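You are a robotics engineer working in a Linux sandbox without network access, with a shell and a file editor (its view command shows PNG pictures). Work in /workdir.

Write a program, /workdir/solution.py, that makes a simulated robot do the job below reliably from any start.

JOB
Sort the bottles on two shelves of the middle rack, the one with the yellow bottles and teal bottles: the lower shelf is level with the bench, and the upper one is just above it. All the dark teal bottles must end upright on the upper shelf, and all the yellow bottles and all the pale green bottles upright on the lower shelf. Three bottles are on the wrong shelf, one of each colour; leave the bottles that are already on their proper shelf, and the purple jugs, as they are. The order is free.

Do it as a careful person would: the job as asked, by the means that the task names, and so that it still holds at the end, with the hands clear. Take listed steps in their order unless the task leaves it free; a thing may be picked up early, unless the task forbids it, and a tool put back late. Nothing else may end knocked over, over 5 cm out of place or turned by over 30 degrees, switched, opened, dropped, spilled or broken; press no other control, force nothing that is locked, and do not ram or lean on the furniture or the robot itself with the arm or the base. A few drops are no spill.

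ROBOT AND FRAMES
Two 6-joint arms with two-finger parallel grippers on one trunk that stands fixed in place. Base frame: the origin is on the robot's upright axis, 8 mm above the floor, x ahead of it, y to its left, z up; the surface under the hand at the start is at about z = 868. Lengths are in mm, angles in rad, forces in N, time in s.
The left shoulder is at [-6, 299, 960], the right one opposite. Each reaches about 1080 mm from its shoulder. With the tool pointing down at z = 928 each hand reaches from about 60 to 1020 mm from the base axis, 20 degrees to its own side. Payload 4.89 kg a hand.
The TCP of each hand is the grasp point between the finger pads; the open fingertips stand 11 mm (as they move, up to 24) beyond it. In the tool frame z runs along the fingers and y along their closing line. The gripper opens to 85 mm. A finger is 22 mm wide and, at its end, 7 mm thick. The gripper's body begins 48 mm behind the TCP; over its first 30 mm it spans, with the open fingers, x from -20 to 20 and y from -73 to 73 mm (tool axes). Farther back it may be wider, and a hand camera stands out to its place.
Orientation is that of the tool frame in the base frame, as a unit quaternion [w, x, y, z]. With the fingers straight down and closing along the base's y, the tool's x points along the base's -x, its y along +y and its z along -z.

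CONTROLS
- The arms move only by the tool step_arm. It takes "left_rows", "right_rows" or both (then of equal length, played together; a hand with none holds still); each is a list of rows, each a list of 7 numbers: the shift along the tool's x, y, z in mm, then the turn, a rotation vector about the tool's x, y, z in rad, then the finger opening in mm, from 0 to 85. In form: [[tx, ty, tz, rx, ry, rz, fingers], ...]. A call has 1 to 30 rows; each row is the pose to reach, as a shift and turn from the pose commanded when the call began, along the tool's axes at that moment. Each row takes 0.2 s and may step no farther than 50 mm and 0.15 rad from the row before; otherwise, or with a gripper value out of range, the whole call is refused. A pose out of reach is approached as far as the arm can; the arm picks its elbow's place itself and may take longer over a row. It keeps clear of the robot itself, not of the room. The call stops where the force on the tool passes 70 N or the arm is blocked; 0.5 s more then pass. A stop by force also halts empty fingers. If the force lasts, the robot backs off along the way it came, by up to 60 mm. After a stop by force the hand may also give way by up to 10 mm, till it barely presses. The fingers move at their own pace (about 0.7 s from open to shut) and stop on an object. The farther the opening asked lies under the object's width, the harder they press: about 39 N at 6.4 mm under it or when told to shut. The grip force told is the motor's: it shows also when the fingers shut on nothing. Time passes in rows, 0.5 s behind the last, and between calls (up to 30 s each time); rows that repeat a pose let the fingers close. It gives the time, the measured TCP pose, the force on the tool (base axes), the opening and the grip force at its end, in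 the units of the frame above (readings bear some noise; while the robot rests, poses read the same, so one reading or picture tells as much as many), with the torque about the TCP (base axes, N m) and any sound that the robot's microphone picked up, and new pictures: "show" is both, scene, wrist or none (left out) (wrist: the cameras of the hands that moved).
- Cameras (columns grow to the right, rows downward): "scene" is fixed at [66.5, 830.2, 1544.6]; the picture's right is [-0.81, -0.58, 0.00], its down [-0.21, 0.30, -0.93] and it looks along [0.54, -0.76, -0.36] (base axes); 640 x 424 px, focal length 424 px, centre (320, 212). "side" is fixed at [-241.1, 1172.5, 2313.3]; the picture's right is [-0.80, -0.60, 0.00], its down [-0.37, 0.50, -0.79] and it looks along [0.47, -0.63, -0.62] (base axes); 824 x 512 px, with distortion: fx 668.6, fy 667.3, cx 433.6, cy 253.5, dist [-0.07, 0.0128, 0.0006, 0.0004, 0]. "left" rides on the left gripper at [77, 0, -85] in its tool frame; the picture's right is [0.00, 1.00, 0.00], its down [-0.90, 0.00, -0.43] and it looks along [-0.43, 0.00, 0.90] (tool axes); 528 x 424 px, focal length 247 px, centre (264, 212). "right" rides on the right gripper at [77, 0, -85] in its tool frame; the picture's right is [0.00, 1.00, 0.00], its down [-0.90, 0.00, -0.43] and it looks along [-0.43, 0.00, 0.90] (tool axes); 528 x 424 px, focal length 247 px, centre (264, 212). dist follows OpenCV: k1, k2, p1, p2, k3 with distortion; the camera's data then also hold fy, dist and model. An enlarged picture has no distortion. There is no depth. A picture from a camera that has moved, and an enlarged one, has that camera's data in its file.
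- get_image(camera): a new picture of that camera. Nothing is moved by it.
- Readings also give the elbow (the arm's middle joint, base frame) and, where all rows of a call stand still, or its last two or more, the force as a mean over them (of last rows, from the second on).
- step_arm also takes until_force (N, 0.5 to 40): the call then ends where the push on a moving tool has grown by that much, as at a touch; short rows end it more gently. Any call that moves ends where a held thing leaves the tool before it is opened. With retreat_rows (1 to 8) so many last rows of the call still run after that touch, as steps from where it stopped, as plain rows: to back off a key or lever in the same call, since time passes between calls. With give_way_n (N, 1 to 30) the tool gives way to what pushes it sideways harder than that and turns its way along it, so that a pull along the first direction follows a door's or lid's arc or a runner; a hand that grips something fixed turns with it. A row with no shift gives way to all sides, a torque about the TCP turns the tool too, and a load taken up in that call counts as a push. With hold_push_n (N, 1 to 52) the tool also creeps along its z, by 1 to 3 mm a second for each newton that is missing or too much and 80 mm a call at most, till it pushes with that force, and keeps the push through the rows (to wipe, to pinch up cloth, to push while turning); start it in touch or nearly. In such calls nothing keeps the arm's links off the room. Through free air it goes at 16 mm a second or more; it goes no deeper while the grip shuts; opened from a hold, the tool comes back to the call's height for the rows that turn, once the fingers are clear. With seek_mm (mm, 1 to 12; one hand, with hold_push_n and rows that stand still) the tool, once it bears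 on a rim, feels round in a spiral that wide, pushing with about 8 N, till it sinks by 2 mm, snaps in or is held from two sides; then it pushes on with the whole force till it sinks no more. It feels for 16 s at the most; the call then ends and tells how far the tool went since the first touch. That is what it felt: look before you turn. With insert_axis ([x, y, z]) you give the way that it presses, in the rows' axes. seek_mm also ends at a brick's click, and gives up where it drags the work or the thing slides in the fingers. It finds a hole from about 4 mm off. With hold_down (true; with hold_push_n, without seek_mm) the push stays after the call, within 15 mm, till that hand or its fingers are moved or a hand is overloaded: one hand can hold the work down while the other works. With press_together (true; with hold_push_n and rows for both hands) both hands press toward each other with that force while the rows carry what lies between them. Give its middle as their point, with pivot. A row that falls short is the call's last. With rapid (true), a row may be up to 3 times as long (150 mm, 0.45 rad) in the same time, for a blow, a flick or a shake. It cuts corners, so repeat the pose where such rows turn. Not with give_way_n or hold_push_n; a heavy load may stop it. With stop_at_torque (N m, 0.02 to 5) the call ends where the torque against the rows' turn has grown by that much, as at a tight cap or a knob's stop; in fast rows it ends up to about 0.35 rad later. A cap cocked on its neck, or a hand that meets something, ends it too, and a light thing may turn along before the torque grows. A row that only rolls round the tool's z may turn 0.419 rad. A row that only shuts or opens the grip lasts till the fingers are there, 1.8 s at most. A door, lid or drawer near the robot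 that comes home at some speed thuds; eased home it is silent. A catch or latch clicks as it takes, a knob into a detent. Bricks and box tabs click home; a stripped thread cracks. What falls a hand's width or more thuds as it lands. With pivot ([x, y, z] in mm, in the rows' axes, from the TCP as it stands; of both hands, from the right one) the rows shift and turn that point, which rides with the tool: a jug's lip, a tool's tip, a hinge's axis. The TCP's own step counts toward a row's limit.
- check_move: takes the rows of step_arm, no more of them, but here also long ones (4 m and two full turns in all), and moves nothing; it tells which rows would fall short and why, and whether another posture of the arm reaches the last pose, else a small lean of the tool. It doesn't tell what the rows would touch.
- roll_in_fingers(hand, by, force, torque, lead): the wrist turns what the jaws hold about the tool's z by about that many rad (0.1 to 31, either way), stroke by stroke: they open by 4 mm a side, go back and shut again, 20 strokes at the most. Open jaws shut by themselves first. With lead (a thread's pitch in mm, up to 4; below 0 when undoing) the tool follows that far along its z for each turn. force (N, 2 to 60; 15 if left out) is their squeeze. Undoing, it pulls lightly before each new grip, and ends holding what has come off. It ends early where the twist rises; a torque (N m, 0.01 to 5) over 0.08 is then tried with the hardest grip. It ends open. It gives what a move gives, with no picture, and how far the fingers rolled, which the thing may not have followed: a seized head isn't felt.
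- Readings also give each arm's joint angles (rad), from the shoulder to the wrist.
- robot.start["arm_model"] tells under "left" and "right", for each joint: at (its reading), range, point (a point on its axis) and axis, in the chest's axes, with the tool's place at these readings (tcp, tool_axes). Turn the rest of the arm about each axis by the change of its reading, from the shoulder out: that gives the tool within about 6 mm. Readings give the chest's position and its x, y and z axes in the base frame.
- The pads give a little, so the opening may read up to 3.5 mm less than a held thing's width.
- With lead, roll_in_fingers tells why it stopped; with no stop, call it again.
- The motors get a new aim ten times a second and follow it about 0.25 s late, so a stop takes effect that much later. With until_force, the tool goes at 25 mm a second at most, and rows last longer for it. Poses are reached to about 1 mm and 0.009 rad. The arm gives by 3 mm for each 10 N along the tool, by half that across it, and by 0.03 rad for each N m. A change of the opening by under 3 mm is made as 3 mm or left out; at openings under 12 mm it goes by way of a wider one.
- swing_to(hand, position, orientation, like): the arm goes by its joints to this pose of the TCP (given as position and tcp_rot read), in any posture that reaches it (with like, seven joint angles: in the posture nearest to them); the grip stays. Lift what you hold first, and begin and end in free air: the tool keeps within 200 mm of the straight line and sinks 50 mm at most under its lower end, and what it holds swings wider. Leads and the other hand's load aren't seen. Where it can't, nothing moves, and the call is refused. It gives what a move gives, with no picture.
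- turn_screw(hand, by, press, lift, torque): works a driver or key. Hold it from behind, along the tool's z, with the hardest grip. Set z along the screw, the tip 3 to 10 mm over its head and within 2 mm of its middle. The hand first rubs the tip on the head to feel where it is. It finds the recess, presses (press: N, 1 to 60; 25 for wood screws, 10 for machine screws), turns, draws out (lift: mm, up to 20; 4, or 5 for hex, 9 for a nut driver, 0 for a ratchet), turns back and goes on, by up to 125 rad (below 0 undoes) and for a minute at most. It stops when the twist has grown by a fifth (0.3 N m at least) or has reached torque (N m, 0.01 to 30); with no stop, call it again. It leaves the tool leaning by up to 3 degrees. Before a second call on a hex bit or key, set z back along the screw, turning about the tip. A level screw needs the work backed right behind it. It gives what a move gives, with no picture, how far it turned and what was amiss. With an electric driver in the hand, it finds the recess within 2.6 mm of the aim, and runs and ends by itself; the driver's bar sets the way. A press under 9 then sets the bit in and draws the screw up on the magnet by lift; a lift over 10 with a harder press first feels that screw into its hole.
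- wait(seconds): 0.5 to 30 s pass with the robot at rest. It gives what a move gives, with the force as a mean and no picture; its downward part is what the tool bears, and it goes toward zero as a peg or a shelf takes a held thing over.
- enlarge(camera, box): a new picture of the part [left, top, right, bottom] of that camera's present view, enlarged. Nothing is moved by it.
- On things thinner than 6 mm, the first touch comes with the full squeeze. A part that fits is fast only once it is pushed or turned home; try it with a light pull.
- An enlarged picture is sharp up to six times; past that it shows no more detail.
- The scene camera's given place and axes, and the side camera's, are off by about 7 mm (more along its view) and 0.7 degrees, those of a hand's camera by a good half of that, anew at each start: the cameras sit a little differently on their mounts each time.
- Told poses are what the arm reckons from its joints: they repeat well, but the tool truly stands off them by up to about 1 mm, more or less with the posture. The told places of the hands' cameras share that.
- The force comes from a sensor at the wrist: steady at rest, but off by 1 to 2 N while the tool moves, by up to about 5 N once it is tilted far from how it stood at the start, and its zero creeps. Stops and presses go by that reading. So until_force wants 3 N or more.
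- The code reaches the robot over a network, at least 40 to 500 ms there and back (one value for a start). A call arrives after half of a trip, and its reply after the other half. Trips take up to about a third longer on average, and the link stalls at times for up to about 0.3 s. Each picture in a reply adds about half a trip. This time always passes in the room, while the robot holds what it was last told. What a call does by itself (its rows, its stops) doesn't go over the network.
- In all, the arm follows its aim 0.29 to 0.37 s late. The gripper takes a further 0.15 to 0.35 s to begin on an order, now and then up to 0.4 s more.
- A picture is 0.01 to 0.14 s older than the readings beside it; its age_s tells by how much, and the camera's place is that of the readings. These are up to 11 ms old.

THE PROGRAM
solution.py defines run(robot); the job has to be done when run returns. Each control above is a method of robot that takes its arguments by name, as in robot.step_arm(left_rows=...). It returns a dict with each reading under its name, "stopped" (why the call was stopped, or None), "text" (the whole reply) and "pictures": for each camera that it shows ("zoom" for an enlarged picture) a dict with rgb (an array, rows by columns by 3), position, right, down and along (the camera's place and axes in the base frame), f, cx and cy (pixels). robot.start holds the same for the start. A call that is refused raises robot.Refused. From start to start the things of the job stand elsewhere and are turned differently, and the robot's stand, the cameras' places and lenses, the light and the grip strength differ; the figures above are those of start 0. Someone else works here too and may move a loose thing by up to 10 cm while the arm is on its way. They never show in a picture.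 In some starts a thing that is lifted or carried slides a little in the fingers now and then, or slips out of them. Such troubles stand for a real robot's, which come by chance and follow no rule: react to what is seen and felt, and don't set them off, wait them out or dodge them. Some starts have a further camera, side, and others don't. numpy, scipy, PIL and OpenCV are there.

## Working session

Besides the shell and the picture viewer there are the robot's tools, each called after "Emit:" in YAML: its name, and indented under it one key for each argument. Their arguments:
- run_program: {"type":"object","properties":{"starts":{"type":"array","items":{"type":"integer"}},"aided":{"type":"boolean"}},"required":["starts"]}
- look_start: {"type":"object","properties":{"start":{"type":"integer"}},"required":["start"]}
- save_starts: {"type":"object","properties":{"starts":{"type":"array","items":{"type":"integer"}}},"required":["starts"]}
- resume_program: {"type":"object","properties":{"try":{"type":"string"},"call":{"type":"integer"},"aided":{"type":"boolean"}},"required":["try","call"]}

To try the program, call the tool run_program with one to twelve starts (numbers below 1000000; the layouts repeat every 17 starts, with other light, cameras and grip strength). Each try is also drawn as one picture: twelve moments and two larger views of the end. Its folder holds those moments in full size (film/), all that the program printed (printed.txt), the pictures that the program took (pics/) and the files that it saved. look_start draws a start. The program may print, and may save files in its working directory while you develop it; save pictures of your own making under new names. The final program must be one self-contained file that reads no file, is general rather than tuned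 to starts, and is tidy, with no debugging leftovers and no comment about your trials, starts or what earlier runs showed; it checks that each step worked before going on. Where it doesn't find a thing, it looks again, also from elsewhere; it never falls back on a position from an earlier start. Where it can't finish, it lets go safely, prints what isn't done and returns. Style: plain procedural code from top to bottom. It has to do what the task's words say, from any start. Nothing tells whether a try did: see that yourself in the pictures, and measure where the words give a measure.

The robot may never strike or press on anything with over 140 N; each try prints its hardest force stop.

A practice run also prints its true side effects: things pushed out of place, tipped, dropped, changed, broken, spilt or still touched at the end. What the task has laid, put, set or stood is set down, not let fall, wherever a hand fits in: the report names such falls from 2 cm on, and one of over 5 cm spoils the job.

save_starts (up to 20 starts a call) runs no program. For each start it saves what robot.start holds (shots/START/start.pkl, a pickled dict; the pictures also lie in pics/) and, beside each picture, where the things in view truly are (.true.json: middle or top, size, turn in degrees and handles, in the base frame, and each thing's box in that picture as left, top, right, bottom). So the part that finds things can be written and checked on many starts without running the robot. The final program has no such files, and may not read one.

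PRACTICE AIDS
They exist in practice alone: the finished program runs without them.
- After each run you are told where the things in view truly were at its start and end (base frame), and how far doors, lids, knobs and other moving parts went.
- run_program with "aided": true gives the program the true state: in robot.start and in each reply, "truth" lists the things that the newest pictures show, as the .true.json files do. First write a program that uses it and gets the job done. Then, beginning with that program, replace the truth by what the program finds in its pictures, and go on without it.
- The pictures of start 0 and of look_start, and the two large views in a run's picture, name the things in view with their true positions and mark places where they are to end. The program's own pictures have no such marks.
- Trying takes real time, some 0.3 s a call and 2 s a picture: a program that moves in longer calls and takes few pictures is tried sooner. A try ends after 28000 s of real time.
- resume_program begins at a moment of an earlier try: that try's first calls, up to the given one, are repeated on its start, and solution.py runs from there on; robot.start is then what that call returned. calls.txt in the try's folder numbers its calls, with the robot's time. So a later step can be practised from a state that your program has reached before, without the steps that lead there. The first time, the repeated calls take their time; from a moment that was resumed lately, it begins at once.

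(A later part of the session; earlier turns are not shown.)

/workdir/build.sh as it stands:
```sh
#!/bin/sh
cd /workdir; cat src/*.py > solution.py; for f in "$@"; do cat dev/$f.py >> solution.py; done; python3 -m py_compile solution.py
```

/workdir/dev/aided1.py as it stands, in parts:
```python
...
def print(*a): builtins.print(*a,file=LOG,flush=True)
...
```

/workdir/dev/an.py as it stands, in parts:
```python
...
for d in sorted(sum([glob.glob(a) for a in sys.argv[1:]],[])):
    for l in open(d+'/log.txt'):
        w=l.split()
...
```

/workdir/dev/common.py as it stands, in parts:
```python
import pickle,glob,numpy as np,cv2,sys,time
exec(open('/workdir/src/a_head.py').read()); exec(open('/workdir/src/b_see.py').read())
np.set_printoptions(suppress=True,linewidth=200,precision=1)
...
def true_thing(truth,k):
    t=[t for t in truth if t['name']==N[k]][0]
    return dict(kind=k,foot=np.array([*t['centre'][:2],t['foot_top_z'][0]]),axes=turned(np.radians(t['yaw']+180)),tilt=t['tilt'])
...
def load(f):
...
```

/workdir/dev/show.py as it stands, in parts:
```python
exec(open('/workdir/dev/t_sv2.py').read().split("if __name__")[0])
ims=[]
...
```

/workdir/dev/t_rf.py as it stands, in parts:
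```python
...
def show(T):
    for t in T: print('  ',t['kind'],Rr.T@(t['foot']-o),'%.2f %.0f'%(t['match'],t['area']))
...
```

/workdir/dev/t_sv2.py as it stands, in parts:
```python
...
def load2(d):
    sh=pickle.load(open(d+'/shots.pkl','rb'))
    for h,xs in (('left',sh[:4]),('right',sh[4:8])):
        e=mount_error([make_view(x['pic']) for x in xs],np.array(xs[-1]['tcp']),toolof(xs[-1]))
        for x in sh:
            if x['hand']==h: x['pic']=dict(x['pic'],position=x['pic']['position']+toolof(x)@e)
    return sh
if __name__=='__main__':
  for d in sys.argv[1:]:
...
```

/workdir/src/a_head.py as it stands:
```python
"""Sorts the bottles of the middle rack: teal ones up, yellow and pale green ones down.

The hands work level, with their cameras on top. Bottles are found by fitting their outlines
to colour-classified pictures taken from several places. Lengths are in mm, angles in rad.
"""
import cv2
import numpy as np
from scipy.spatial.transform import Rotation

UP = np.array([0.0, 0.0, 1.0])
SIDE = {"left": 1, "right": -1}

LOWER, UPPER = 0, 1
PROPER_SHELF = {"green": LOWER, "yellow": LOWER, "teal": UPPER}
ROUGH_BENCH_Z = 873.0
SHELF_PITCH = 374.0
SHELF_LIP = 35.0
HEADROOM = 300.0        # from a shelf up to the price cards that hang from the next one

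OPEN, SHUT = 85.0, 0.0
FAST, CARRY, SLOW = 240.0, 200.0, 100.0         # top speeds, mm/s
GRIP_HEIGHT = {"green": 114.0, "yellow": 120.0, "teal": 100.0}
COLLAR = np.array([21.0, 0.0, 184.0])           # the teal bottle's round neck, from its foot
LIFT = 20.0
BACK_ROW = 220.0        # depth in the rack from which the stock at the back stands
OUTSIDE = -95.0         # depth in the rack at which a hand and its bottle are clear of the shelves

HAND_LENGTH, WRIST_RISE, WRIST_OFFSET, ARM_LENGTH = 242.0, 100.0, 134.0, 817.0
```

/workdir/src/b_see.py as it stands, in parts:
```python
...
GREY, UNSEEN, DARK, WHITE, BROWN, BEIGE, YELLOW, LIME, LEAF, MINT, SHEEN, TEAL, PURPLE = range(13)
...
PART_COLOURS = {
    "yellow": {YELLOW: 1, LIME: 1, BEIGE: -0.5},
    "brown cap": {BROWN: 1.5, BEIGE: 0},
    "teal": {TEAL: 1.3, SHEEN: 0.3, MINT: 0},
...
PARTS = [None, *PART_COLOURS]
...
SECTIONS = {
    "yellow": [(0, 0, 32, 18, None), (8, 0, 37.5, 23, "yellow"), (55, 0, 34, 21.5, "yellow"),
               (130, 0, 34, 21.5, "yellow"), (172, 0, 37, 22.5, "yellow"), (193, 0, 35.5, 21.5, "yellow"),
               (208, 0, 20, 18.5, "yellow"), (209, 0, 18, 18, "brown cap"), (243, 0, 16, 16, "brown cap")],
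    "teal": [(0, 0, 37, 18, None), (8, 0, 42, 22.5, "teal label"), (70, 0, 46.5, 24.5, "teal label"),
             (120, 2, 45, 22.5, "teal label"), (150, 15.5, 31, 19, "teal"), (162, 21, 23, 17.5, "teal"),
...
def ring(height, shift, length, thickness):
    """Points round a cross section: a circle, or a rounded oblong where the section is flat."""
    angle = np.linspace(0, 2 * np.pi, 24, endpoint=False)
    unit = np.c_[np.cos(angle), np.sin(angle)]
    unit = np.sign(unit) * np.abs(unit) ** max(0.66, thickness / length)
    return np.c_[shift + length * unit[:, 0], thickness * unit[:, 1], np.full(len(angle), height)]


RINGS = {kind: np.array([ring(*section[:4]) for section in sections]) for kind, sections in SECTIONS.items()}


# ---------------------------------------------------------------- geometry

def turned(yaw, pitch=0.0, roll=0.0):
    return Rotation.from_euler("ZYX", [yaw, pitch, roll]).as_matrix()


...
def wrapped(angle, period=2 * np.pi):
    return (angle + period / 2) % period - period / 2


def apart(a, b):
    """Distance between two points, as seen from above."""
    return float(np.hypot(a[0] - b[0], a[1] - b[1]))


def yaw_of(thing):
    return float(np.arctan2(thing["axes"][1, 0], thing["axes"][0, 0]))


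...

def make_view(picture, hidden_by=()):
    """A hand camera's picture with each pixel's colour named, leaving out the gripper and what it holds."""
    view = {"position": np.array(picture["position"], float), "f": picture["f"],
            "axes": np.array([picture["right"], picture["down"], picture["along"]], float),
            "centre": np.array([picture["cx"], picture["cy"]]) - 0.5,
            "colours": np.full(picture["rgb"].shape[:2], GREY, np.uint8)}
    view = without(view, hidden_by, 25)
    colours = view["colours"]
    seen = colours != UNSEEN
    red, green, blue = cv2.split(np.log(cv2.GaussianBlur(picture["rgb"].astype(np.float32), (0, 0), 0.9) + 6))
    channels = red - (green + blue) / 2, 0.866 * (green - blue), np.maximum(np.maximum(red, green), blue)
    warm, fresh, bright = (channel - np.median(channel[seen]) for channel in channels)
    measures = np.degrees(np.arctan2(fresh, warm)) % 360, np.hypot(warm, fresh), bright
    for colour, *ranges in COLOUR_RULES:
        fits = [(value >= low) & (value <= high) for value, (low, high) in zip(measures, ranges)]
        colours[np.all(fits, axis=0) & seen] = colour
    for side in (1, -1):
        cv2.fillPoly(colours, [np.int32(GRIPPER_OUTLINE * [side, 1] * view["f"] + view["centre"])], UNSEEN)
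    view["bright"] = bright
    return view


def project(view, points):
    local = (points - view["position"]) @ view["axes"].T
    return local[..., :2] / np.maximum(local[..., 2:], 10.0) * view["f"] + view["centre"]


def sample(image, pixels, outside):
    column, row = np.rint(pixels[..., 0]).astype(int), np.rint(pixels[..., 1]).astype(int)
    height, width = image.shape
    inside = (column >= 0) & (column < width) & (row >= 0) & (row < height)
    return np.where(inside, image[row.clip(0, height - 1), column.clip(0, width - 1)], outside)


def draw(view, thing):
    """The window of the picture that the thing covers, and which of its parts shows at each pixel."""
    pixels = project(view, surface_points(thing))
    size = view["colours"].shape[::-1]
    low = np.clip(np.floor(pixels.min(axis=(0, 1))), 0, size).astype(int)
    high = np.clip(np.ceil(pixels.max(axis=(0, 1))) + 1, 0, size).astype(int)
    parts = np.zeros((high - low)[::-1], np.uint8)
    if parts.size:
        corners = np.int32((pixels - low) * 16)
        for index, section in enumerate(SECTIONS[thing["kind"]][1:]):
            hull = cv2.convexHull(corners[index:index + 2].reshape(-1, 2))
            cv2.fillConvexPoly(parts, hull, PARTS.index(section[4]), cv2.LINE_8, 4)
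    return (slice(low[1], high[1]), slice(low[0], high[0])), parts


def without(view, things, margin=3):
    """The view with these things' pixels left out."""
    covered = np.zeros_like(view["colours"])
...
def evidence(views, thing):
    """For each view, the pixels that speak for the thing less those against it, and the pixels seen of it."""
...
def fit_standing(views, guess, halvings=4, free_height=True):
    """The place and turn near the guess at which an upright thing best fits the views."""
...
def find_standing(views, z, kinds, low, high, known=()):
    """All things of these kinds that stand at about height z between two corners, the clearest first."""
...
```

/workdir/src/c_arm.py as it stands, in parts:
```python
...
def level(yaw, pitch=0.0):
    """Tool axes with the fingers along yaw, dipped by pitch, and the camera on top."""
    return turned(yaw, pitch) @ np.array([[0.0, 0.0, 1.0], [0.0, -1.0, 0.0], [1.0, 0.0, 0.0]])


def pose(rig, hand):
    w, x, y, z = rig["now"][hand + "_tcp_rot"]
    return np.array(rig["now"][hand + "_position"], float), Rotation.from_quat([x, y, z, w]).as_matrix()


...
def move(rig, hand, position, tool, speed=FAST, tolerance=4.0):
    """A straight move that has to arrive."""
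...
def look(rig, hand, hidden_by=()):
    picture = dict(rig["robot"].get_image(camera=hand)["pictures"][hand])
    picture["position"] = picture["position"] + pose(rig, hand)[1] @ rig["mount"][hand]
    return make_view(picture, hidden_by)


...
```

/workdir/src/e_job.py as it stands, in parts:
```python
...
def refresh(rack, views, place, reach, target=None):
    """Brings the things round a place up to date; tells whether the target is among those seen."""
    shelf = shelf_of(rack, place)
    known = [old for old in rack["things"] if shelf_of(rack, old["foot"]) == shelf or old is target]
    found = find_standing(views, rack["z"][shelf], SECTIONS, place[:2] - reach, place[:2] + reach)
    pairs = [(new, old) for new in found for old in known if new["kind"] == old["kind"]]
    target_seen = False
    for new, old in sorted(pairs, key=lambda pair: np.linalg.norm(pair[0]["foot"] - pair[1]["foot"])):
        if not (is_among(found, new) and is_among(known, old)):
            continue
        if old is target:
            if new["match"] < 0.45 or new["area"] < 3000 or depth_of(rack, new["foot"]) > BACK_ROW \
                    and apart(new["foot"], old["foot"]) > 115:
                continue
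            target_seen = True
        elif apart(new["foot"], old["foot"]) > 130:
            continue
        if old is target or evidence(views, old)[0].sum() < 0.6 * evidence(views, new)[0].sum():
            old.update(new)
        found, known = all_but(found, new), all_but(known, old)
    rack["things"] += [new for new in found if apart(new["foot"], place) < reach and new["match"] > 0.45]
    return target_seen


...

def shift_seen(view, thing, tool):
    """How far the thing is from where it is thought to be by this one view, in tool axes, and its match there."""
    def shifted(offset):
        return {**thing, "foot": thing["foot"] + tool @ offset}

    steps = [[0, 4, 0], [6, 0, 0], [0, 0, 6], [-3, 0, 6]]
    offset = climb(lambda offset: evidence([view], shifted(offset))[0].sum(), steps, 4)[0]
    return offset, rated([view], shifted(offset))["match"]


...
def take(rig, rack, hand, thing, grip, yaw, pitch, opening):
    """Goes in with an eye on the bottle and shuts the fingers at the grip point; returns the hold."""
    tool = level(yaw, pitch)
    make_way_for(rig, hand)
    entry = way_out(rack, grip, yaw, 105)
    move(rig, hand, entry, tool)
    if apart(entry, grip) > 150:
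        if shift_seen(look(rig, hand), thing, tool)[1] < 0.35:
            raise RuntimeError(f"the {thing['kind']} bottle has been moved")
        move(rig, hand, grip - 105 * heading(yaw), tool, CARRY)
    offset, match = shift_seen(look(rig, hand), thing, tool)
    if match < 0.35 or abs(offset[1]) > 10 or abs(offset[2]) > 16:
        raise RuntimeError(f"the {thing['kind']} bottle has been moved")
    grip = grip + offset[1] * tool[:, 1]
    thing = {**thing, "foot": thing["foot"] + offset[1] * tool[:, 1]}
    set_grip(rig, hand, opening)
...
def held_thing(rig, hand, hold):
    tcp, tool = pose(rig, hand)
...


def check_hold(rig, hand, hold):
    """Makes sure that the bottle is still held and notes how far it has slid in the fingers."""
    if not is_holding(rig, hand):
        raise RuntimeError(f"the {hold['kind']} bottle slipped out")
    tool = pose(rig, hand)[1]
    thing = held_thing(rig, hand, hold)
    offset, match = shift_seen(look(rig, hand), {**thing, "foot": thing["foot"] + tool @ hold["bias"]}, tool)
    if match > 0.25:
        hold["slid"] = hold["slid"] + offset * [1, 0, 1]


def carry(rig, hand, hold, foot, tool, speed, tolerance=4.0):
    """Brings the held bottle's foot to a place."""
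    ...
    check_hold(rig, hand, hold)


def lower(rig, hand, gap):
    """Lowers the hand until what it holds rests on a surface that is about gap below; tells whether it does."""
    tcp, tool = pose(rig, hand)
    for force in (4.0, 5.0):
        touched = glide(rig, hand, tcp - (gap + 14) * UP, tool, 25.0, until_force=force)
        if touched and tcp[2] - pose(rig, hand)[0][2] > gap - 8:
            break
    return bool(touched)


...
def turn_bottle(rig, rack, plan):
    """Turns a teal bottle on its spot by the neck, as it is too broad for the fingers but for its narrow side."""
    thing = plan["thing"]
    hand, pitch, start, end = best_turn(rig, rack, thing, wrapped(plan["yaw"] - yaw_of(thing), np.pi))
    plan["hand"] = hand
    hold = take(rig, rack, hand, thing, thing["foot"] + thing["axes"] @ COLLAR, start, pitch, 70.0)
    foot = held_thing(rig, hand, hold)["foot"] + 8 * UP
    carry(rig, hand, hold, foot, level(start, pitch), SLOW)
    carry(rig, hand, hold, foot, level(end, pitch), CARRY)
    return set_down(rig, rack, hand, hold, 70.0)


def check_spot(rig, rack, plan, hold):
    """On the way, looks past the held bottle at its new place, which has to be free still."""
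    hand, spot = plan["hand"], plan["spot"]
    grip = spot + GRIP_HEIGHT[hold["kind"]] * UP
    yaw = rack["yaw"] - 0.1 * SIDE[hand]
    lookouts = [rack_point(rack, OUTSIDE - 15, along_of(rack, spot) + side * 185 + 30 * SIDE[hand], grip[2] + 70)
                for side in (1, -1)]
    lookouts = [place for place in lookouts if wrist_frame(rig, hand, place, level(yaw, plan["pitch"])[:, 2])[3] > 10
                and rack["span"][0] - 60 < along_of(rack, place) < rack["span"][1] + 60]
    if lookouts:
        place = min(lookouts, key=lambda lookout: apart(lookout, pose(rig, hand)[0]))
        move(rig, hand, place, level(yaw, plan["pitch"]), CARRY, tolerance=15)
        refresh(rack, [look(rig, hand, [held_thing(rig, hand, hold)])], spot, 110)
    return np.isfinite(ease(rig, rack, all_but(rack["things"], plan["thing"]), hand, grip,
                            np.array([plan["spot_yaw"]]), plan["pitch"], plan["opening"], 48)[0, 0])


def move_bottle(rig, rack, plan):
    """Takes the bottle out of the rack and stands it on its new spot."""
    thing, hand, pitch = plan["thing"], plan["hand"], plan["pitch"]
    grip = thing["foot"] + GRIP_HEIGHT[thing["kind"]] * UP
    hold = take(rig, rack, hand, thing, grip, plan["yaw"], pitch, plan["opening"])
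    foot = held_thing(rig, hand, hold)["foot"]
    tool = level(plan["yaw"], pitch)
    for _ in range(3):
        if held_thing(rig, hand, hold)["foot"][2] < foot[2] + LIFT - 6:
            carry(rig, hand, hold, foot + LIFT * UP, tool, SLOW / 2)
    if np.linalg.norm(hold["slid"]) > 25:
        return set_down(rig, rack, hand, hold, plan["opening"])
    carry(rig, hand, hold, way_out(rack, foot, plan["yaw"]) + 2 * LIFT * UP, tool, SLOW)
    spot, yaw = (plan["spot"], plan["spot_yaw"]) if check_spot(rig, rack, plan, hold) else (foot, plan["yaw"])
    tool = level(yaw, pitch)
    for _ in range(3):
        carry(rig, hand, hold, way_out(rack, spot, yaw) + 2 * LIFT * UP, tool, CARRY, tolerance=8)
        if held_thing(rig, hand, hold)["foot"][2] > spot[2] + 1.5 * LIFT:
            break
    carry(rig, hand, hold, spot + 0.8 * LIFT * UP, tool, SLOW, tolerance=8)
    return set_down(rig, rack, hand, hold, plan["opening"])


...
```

View /workdir/pics/show.png

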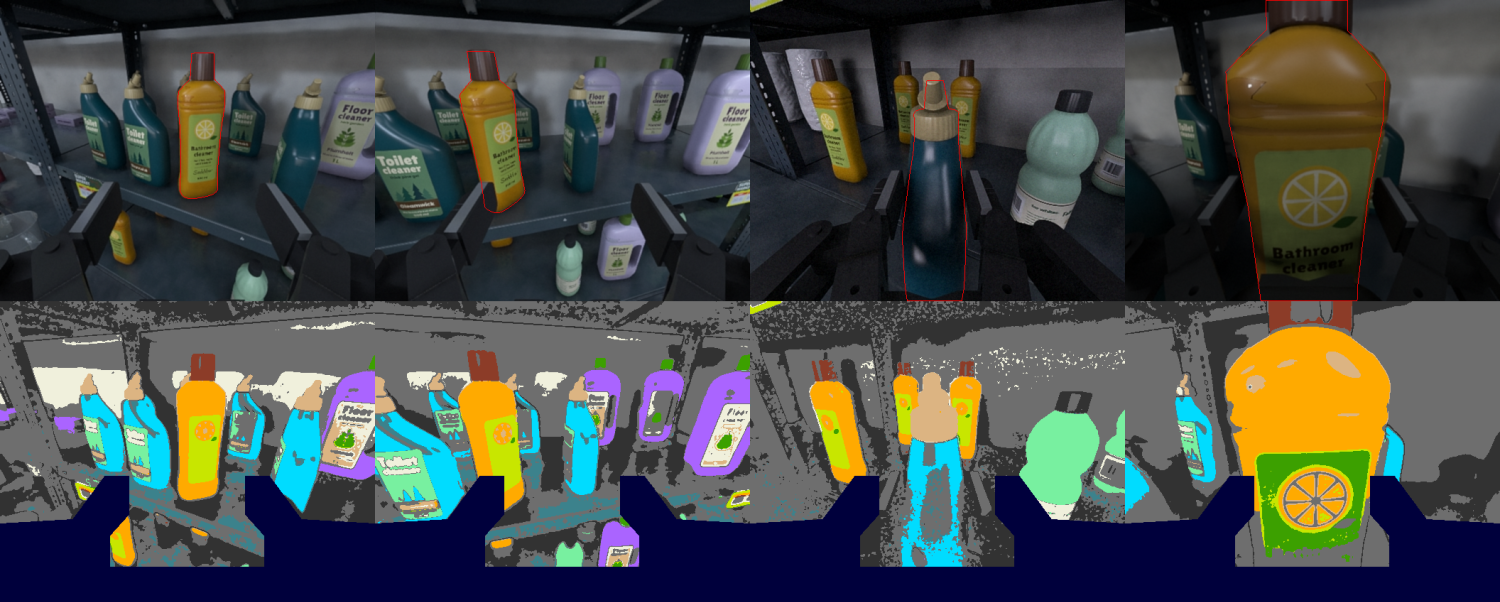

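```bash
cd /workdir && cat > dev/t_fit.py <<'EOF'
exec(open('/workdir/dev/t_sv2.py').read().split("if __name__")[0])
import re,os
def cases(pats):
    C=[]
    for d in sorted(sum([glob.glob(a) for a in pats],[])):
        c='/tmp/fit_'+os.path.basename(d)+'.pkl'
        if not os.path.exists(c):
            sh=load2(d); R=[]
            for l in open(d+'/log.txt'):
                m=re.match(r'(\d+) look_closely True (\w+)',l)
                if m:
                    xs=[x for x in sh if x['t']<=int(m[1])+0.6][-2:]; V=[make_view(x['pic']) for x in xs]
                    T=true_thing(xs[-1]['truth'],m[2])
                    F=find_standing(V,T['foot'][2]+2,SECTIONS,T['foot'][:2]-207,T['foot'][:2]+213)
                    f=min([f for f in F if f['kind']==m[2]],key=lambda f:apart(f['foot'],T['foot']))
                    for v in V: del v['bright']
                    R.append((d[5:]+':'+m[2]+':'+m[1],V,T,f,F))
            pickle.dump(R,open(c,'wb'))
        C+=pickle.load(open(c,'rb'))
    return C
def err(f,T): return np.r_[f['foot']-T['foot'],0 if f['kind']=='green' else np.degrees(wrapped(yaw_of(f)-yaw_of(T),np.pi))]
def report(name,C,fn):
    t=time.time(); E={}
    for c in C: E.setdefault(c[2]['kind'],[]).append(np.r_[err(fn(c),c[2])])
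    for k,v in E.items(): v=np.array(v); print(name,k,len(v),'mean',v.mean(0),'sd',v.std(0),'max',np.abs(v).max(0))
    print('  %.2f s each'%((time.time()-t)/len(C)))
if __name__=='__main__':
    C=cases(sys.argv[1:])
    report('base',C,lambda c:c[3])
    for c in C:
        e=err(c[3],c[2])
        if abs(e[3])>7 or abs(e[0])>8: print(c[0],e,evidence(c[1],c[3])[0].sum(),evidence(c[1],c[2])[0].sum(),np.linalg.norm(c[1][0]['position']-c[1][1]['position']))
    from scipy.optimize import minimize
    def nm(c):
        V,f=c[1],c[3]
        mv=lambda o:{**f,'foot':f['foot']+o[:3],'axes':turned(yaw_of(f)+o[3]/30)}
        r=minimize(lambda o:-evidence(V,mv(o))[0].sum(),np.zeros(4),method='Nelder-Mead',options=dict(initial_simplex=np.r_[np.zeros((1,4)),np.diag([-8,3,3,8])],maxfev=200,xatol=0.3,fatol=3))
        return mv(r.x)
    report('nm',C,nm)
    report('again',C,lambda c:fit_standing(c[1],c[3],5))
EOF
python3 dev/t_fit.py 'runs/012*'
```

```text
base green 34 mean [-0.3  0.2  2.4  0. ] sd [0.6 0.9 1.2 0. ] max [3.2 3.2 6.4 0. ]
base teal 44 mean [-4.1  0.4  0.6 -1.4] sd [2.5 1.3 1.3 2.5] max [8.9 2.9 3.9 8. ]
base yellow 29 mean [-0.2  0.8  1.5 -1.4] sd [ 2.1  1.9  1.7 15.1] max [ 9.   9.   5.1 75.2]
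  0.00 s each
012_start13:yellow:240 [  9.    9.    0.5 -75.2] 15203.5 15398.5 206.38259017959757
012_start18:teal:152 [-8.9  0.6  2.   1.3] 13630.39990234375 12994.50048828125 201.53524723170813
012_start18:yellow:204 [0.  0.7 0.8 9.4] 17643.0 17258.0 201.60895782870975
012_start21:yellow:253 [  0.2   1.2   0.2 -12.2] 20389.5 20148.5 204.691612114222
012_start24:teal:109 [-4.9  1.6  0.2 -8. ] 11886.60009765625 11308.7001953125 162.91778770320593
012_start24:yellow:260 [-0.   2.6  0.2 25. ] 14737.0 14620.5 202.91387775676426
012_start25:teal:184 [-8.6 -0.1  3.9 -4. ] 12308.30029296875 11822.400390625 201.34889157798156
012_start27:teal:180 [-8.7  0.6  2.  -2.9] 13757.6005859375 13534.2001953125 143.50078645367782
012_start27:teal:254 [-8.7  0.6  2.  -2.9] 13686.20068359375 13415.6015625 144.8319864097067
nm green 34 mean [-0.2  0.4  2.3  0. ] sd [0.7 0.9 1.3 0. ] max [1.6 3.  6.  0. ]
nm teal 44 mean [-4.   0.4  0.5 -1.2] sd [1.4 1.2 1.3 2.4] max [6.4 2.9 3.3 9. ]
nm yellow 29 mean [-0.8  0.6  1.9 -0.2] sd [ 2.5  1.6  1.5 10.8] max [11.7  5.4  4.8 45.1]
  0.02 s each
again green 34 mean [-0.2  0.4  2.3  0. ] sd [0.7 0.9 1.1 0. ] max [1.5 3.2 5.1 0. ]
again teal 44 mean [-3.8  0.5  0.5 -1.2] sd [1.6 1.2 1.4 2.2] max [7.2 3.2 4.  8. ]
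again yellow 29 mean [-0.8  0.8  2.   1.8] sd [ 1.9  1.6  1.6 11.4] max [ 6.9  5.4  5.  39. ]
  0.05 s each
```

```bash
cd /workdir && cat > /tmp/l.py <<'EOF'
__name__='x'
exec(open('/workdir/dev/t_fit.py').read())
C=cases(['runs/012*','runs/009*'])
# unwrap the yellow bottle's surface
ang=np.linspace(0,2*np.pi,120,endpoint=False); zs=np.arange(2,210,2.)
S=np.array([s[:4] for s in SECTIONS['yellow']],float)
u=np.c_[np.cos(ang),np.sin(ang)]; u=np.sign(u)*np.abs(u)**0.66
P=np.array([np.c_[np.interp(z,S[:,0],S[:,2])*u[:,0],np.interp(z,S[:,0],S[:,3])*u[:,1],np.full(len(u),z)] for z in zs])
Nn=np.roll(P,-1,1)-np.roll(P,1,1); Nn=np.stack([Nn[...,1],-Nn[...,0],0*Nn[...,0]],-1); Nn/=np.linalg.norm(Nn,axis=-1,keepdims=True)
A=np.zeros(P.shape[:2]+(3,)); n=np.zeros(P.shape[:2])
for name,V,T,f,F in C:
    if T['kind']!='yellow': continue
    W=P@T['axes'].T+T['foot']
    for v in V:
        d=v['position']-W; vis=((Nn@T['axes'].T)*d).sum(-1)/np.linalg.norm(d,axis=-1)>0.4
        c=sample(v['colours'],project(v,W),UNSEEN); vis&=c!=UNSEEN
        A+=np.stack([c==YELLOW,c==LIME,c==LEAF],-1)*vis[...,None]; n+=vis
A/=np.maximum(n,1)[...,None]
print((A[35,:,1]*10).astype(int)); print(P[35,::4,0]); print((A[:,25:35,1].mean(1)*10).astype(int)); print((A[:,85:95,1].mean(1)*10).astype(int))
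cv2.imwrite('pics/show.png',cv2.resize((A[::-1,:,::-1]*255).astype('u1'),None,fx=4,fy=3))
EOF
python3 /tmp/l.py
```

```text
[ 0  0  0  0  0  0  0  0  0  0  0  0  0  0  0  0  2  4  8  9 10 10 10 10 10 10 10 10 10 10 10 10 10 10 10 10 10 10 10 10  9  9  8  7  2  0  0  0  0  0  0  0  0  0  0  0  0  0  0  0  0  0  0  0  0  0
  0  0  0  0  0  0  0  0  0  0  1  3  5  6  6  2  0  0  0  0  0  0  0  0  0  0  0  0  0  0  0  0  2  8  9  7  3  0  0  0  0  0  0  0  0  0  0  0  0  0  0  0  0  0]
[ 34.   33.5  32.   29.6  26.1  21.5  15.7   7.7  -7.7 -15.7 -21.5 -26.1 -29.6 -32.  -33.5 -34.  -33.5 -32.  -29.6 -26.1 -21.5 -15.7  -7.7   7.7  15.7  21.5  26.1  29.6  32.   33.5]
[ 0  0  0  0  0  0  0  0  0  0  0  0  0  0  0  0  0  0  0  3  6  7  9 10 10 10 10 10 10 10 10 10 10 10 10 10 10 10 10 10 10 10 10 10 10  9  9  9  9 10  9  9  9 10 10 10 10  9  9  8  7  4  2  1  0  0
  0  0  0  0  0  0  0  1  2  4  7  8  9  9  6  0  0  0  0  0  0  0  0  0  0  0  0  0  0  0  0  0  0  0  0  0  0  0]
[ 0  0  0  0  0  0  0  0  0  0  0  0  0  0  0  0  0  0  0  0  2  7 10 10 10  9  9  6  1  0  0  0  0  0  0  0  0  0  0  0  0  1  9 10 10 10 10 10 10 10 10 10 10  9  8  8  9 10 10 10 10 10 10 10 10 10
 10 10  9  9  9  9  9  9  9  9 10  9  7  0  0  0  0  0  0  0  0  0  0  0  0  0  0  0  0  0  0  0  0  0  0  0  0  0]
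```

View /workdir/pics/show.png

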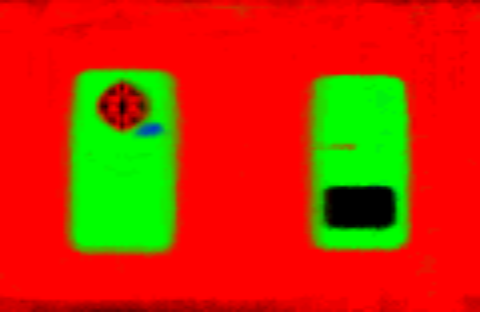

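```bash
cd /workdir && python3 - <<'EOF'
s=open('src/b_see.py').read()
s=s.replace('''    "yellow": {YELLOW: 1, LIME: 1, BEIGE: -0.5},
''','''    "yellow": {YELLOW: 1, LIME: 0.5, LEAF: 0, BEIGE: -0.5},
    "lime label": {YELLOW: 0.6, LIME: 1, LEAF: 1, BEIGE: 0, WHITE: 0, GREY: -0.5},
''')
s=s.replace('''for kind, sections in SECTIONS.items()}
''','''for kind, sections in SECTIONS.items()}

# The labels on the yellow bottle's two flat faces, in upright strips; they tell how it is turned.
LABEL_STRIPS = np.array([[ring(height, 0, 34, 21.5)[first + step] for height, step in ((161, 0), (161, 3), (41, 3), (41, 0))]
                         for first in (3, 6, 15, 18)]) * [0.93, 1, 1]
''')
s=s.replace('''cv2.LINE_8, 4)
    return (slice''','''cv2.LINE_8, 4)
        if thing["kind"] == "yellow":
            for strip in np.int32((project(view, LABEL_STRIPS @ thing["axes"].T + thing["foot"]) - low) * 16):
                if cv2.contourArea(strip, oriented=True) > 0:
                    cv2.fillConvexPoly(parts, strip, PARTS.index("lime label"), cv2.LINE_8, 4)
    return (slice''')
s=s.replace('''def make_view(picture, hidden_by=()):
    """A hand camera's picture with each pixel's colour named, leaving out the gripper and what it holds."""''','''def make_view(picture, near=()):
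    """A hand camera's picture with each pixel's colour named. Near things don't count toward the room's grey."""''')
s=s.replace('''    view = without(view, hidden_by, 25)
    colours = view["colours"]
    seen = colours != UNSEEN
''','''    colours = view["colours"]
    room = without(view, near, 25)["colours"] != UNSEEN
''').replace("channel[seen]","channel[room]").replace("np.all(fits, axis=0) & seen]","np.all(fits, axis=0)]")
open('src/b_see.py','w').write(s)
EOF
rm /tmp/fit_*; python3 dev/t_fit.py 'runs/012*' 'runs/009*'
```

```text
base green 48 mean [-0.4  0.   2.2  0. ] sd [0.8 1.  1.2 0. ] max [4.1 3.2 6.4 0. ]
base teal 57 mean [-4.   0.2  0.3 -1.2] sd [2.3 1.4 1.4 2.4] max [8.9 3.5 3.9 8. ]
base yellow 36 mean [-0.3  0.3  1.   0.5] sd [2.4 1.1 1.6 2.5] max [10.8  2.4  5.1  5.3]
  0.00 s each
012_start18:teal:152 [-8.9  0.6  2.   1.3] 13630.39990234375 12994.50048828125 201.53524723170813
012_start21:yellow:206 [10.8  1.9  2.  -4.7] 20545.599609375 21604.2001953125 64.87744082750848
012_start24:teal:109 [-4.9  1.6  0.2 -8. ] 11886.60009765625 11308.7001953125 162.91778770320593
012_start25:teal:184 [-8.6 -0.1  3.9 -4. ] 12308.30029296875 11822.400390625 201.34889157798156
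012_start27:teal:180 [-8.7  0.6  2.  -2.9] 13757.6005859375 13534.2001953125 143.50078645367782
012_start27:teal:254 [-8.7  0.6  2.  -2.9] 13686.20068359375 13415.6015625 144.8319864097067
nm green 48 mean [-0.3  0.1  2.2  0. ] sd [0.7 0.9 1.2 0. ] max [2.1 3.  6.  0. ]
nm teal 57 mean [-3.9  0.2  0.3 -1.5] sd [1.5 1.3 1.3 2.2] max [6.4 3.4 3.3 9. ]
nm yellow 36 mean [-1.5  0.2  1.6  0.6] sd [0.9 1.1 1.4 1.9] max [3.8 2.4 4.8 5.6]
  0.02 s each
again green 48 mean [-0.3  0.2  2.2  0. ] sd [0.8 1.  1.1 0. ] max [1.9 3.2 5.1 0. ]
again teal 57 mean [-3.8  0.2  0.3 -1.5] sd [1.6 1.3 1.4 2. ] max [7.2 3.7 4.  8. ]
again yellow 36 mean [-1.2  0.3  1.5  0.7] sd [1.3 1.1 1.5 2. ] max [4.4 2.8 4.9 4.4]
  0.06 s each
```

```bash
cd /workdir && python3 - <<'EOF'
s=open('src/c_arm.py').read()
s=s.replace('hidden_by','near')
open('src/c_arm.py','w').write(s)
s=open('src/a_head.py').read()
s=s.replace('"teal": 100.0','"teal": 88.0').replace('LIFT = 20.0\n','LIFT = 20.0\nLOOSE = 32.0            # a bottle that has slid this far in the fingers is put back and taken anew\n')
open('src/a_head.py','w').write(s)
s=open('src/e_job.py').read()
s=s.replace('''            target_seen = True
''','''            target_seen = True
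''').replace('''        if old is target or evidence(views, old)[0].sum() < 0.6 * evidence(views, new)[0].sum():
            old.update(new)''','''        if old is target or evidence(views, old)[0].sum() < 0.6 * evidence(views, new)[0].sum():
            old.update(fit_standing(views, new, 5))''')
s=s.replace('''def shift_seen(view, thing, tool):
    """How far the thing is from where it is thought to be by this one view, in tool axes, and its match there."""
''','''def shift_seen(rig, hand, thing):
    """Takes one look: how far a near thing is from where it is thought to be, in tool axes, and its match there."""
''').replace('''    steps = [[0, 4, 0], [6, 0, 0]''','''    view, tool = look(rig, hand, [thing]), pose(rig, hand)[1]
    steps = [[0, 4, 0], [6, 0, 0]''')
s=s.replace('shift_seen(look(rig, hand), thing, tool)','shift_seen(rig, hand, thing)')
s=s.replace('''shift_seen(look(rig, hand), {**thing, "foot": thing["foot"] + tool @ hold["bias"]}, tool)''','''shift_seen(rig, hand, {**thing, "foot": thing["foot"] + tool @ hold["bias"]})''')
s=s.replace('''        refresh(rack, [look(rig, hand, [held_thing(rig, hand, hold)])], spot, 110)''','''        load = [held_thing(rig, hand, hold)]
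        refresh(rack, [without(look(rig, hand, load), load, 25)], spot, 110)''')
s=s.replace('''    foot = held_thing(rig, hand, hold)["foot"] + 8 * UP
    carry(rig, hand, hold, foot, level(start, pitch), SLOW)
    carry(rig, hand, hold, foot, level(end, pitch), CARRY)
''','''    foot = held_thing(rig, hand, hold)["foot"] + 8 * UP
    for tool in (level(start, pitch), level(end, pitch)):
        move(rig, hand, foot - tool @ hold["foot"], tool, CARRY)
''')
s=s.replace('(gap + 14)','(max(gap, 0) + 22)')
s=s.replace('''    if np.linalg.norm(hold["slid"]) > 25:''','''    if abs(hold["slid"][0]) > LOOSE:''')
s=s.replace('''    spot, yaw = (plan["spot"], plan["spot_yaw"]) if check_spot(rig, rack, plan, hold) else (foot, plan["yaw"])''','''    go_on = abs(hold["slid"][0]) < LOOSE and check_spot(rig, rack, plan, hold)
    spot, yaw = (plan["spot"], plan["spot_yaw"]) if go_on else (foot, plan["yaw"])''')
open('src/e_job.py','w').write(s)
EOF
./build.sh debug; python3 dev/t_plan.py | grep -c total; python3 dev/t_plan.py | grep total | tr '\n' ' '
```

```text
17
    total -124  1.3s     total -126  1.2s     total -125  1.3s     total -161  1.3s     total -193  1.3s     total -131  1.2s     total -127  1.6s     total -145  1.2s     total -150  1.0s     total -106  1.2s     total -121  1.3s     total -181  1.1s     total -135  1.4s     total -174  1.0s     total -120  1.0s     total -120  1.4s     total -1130  0.3s 
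```

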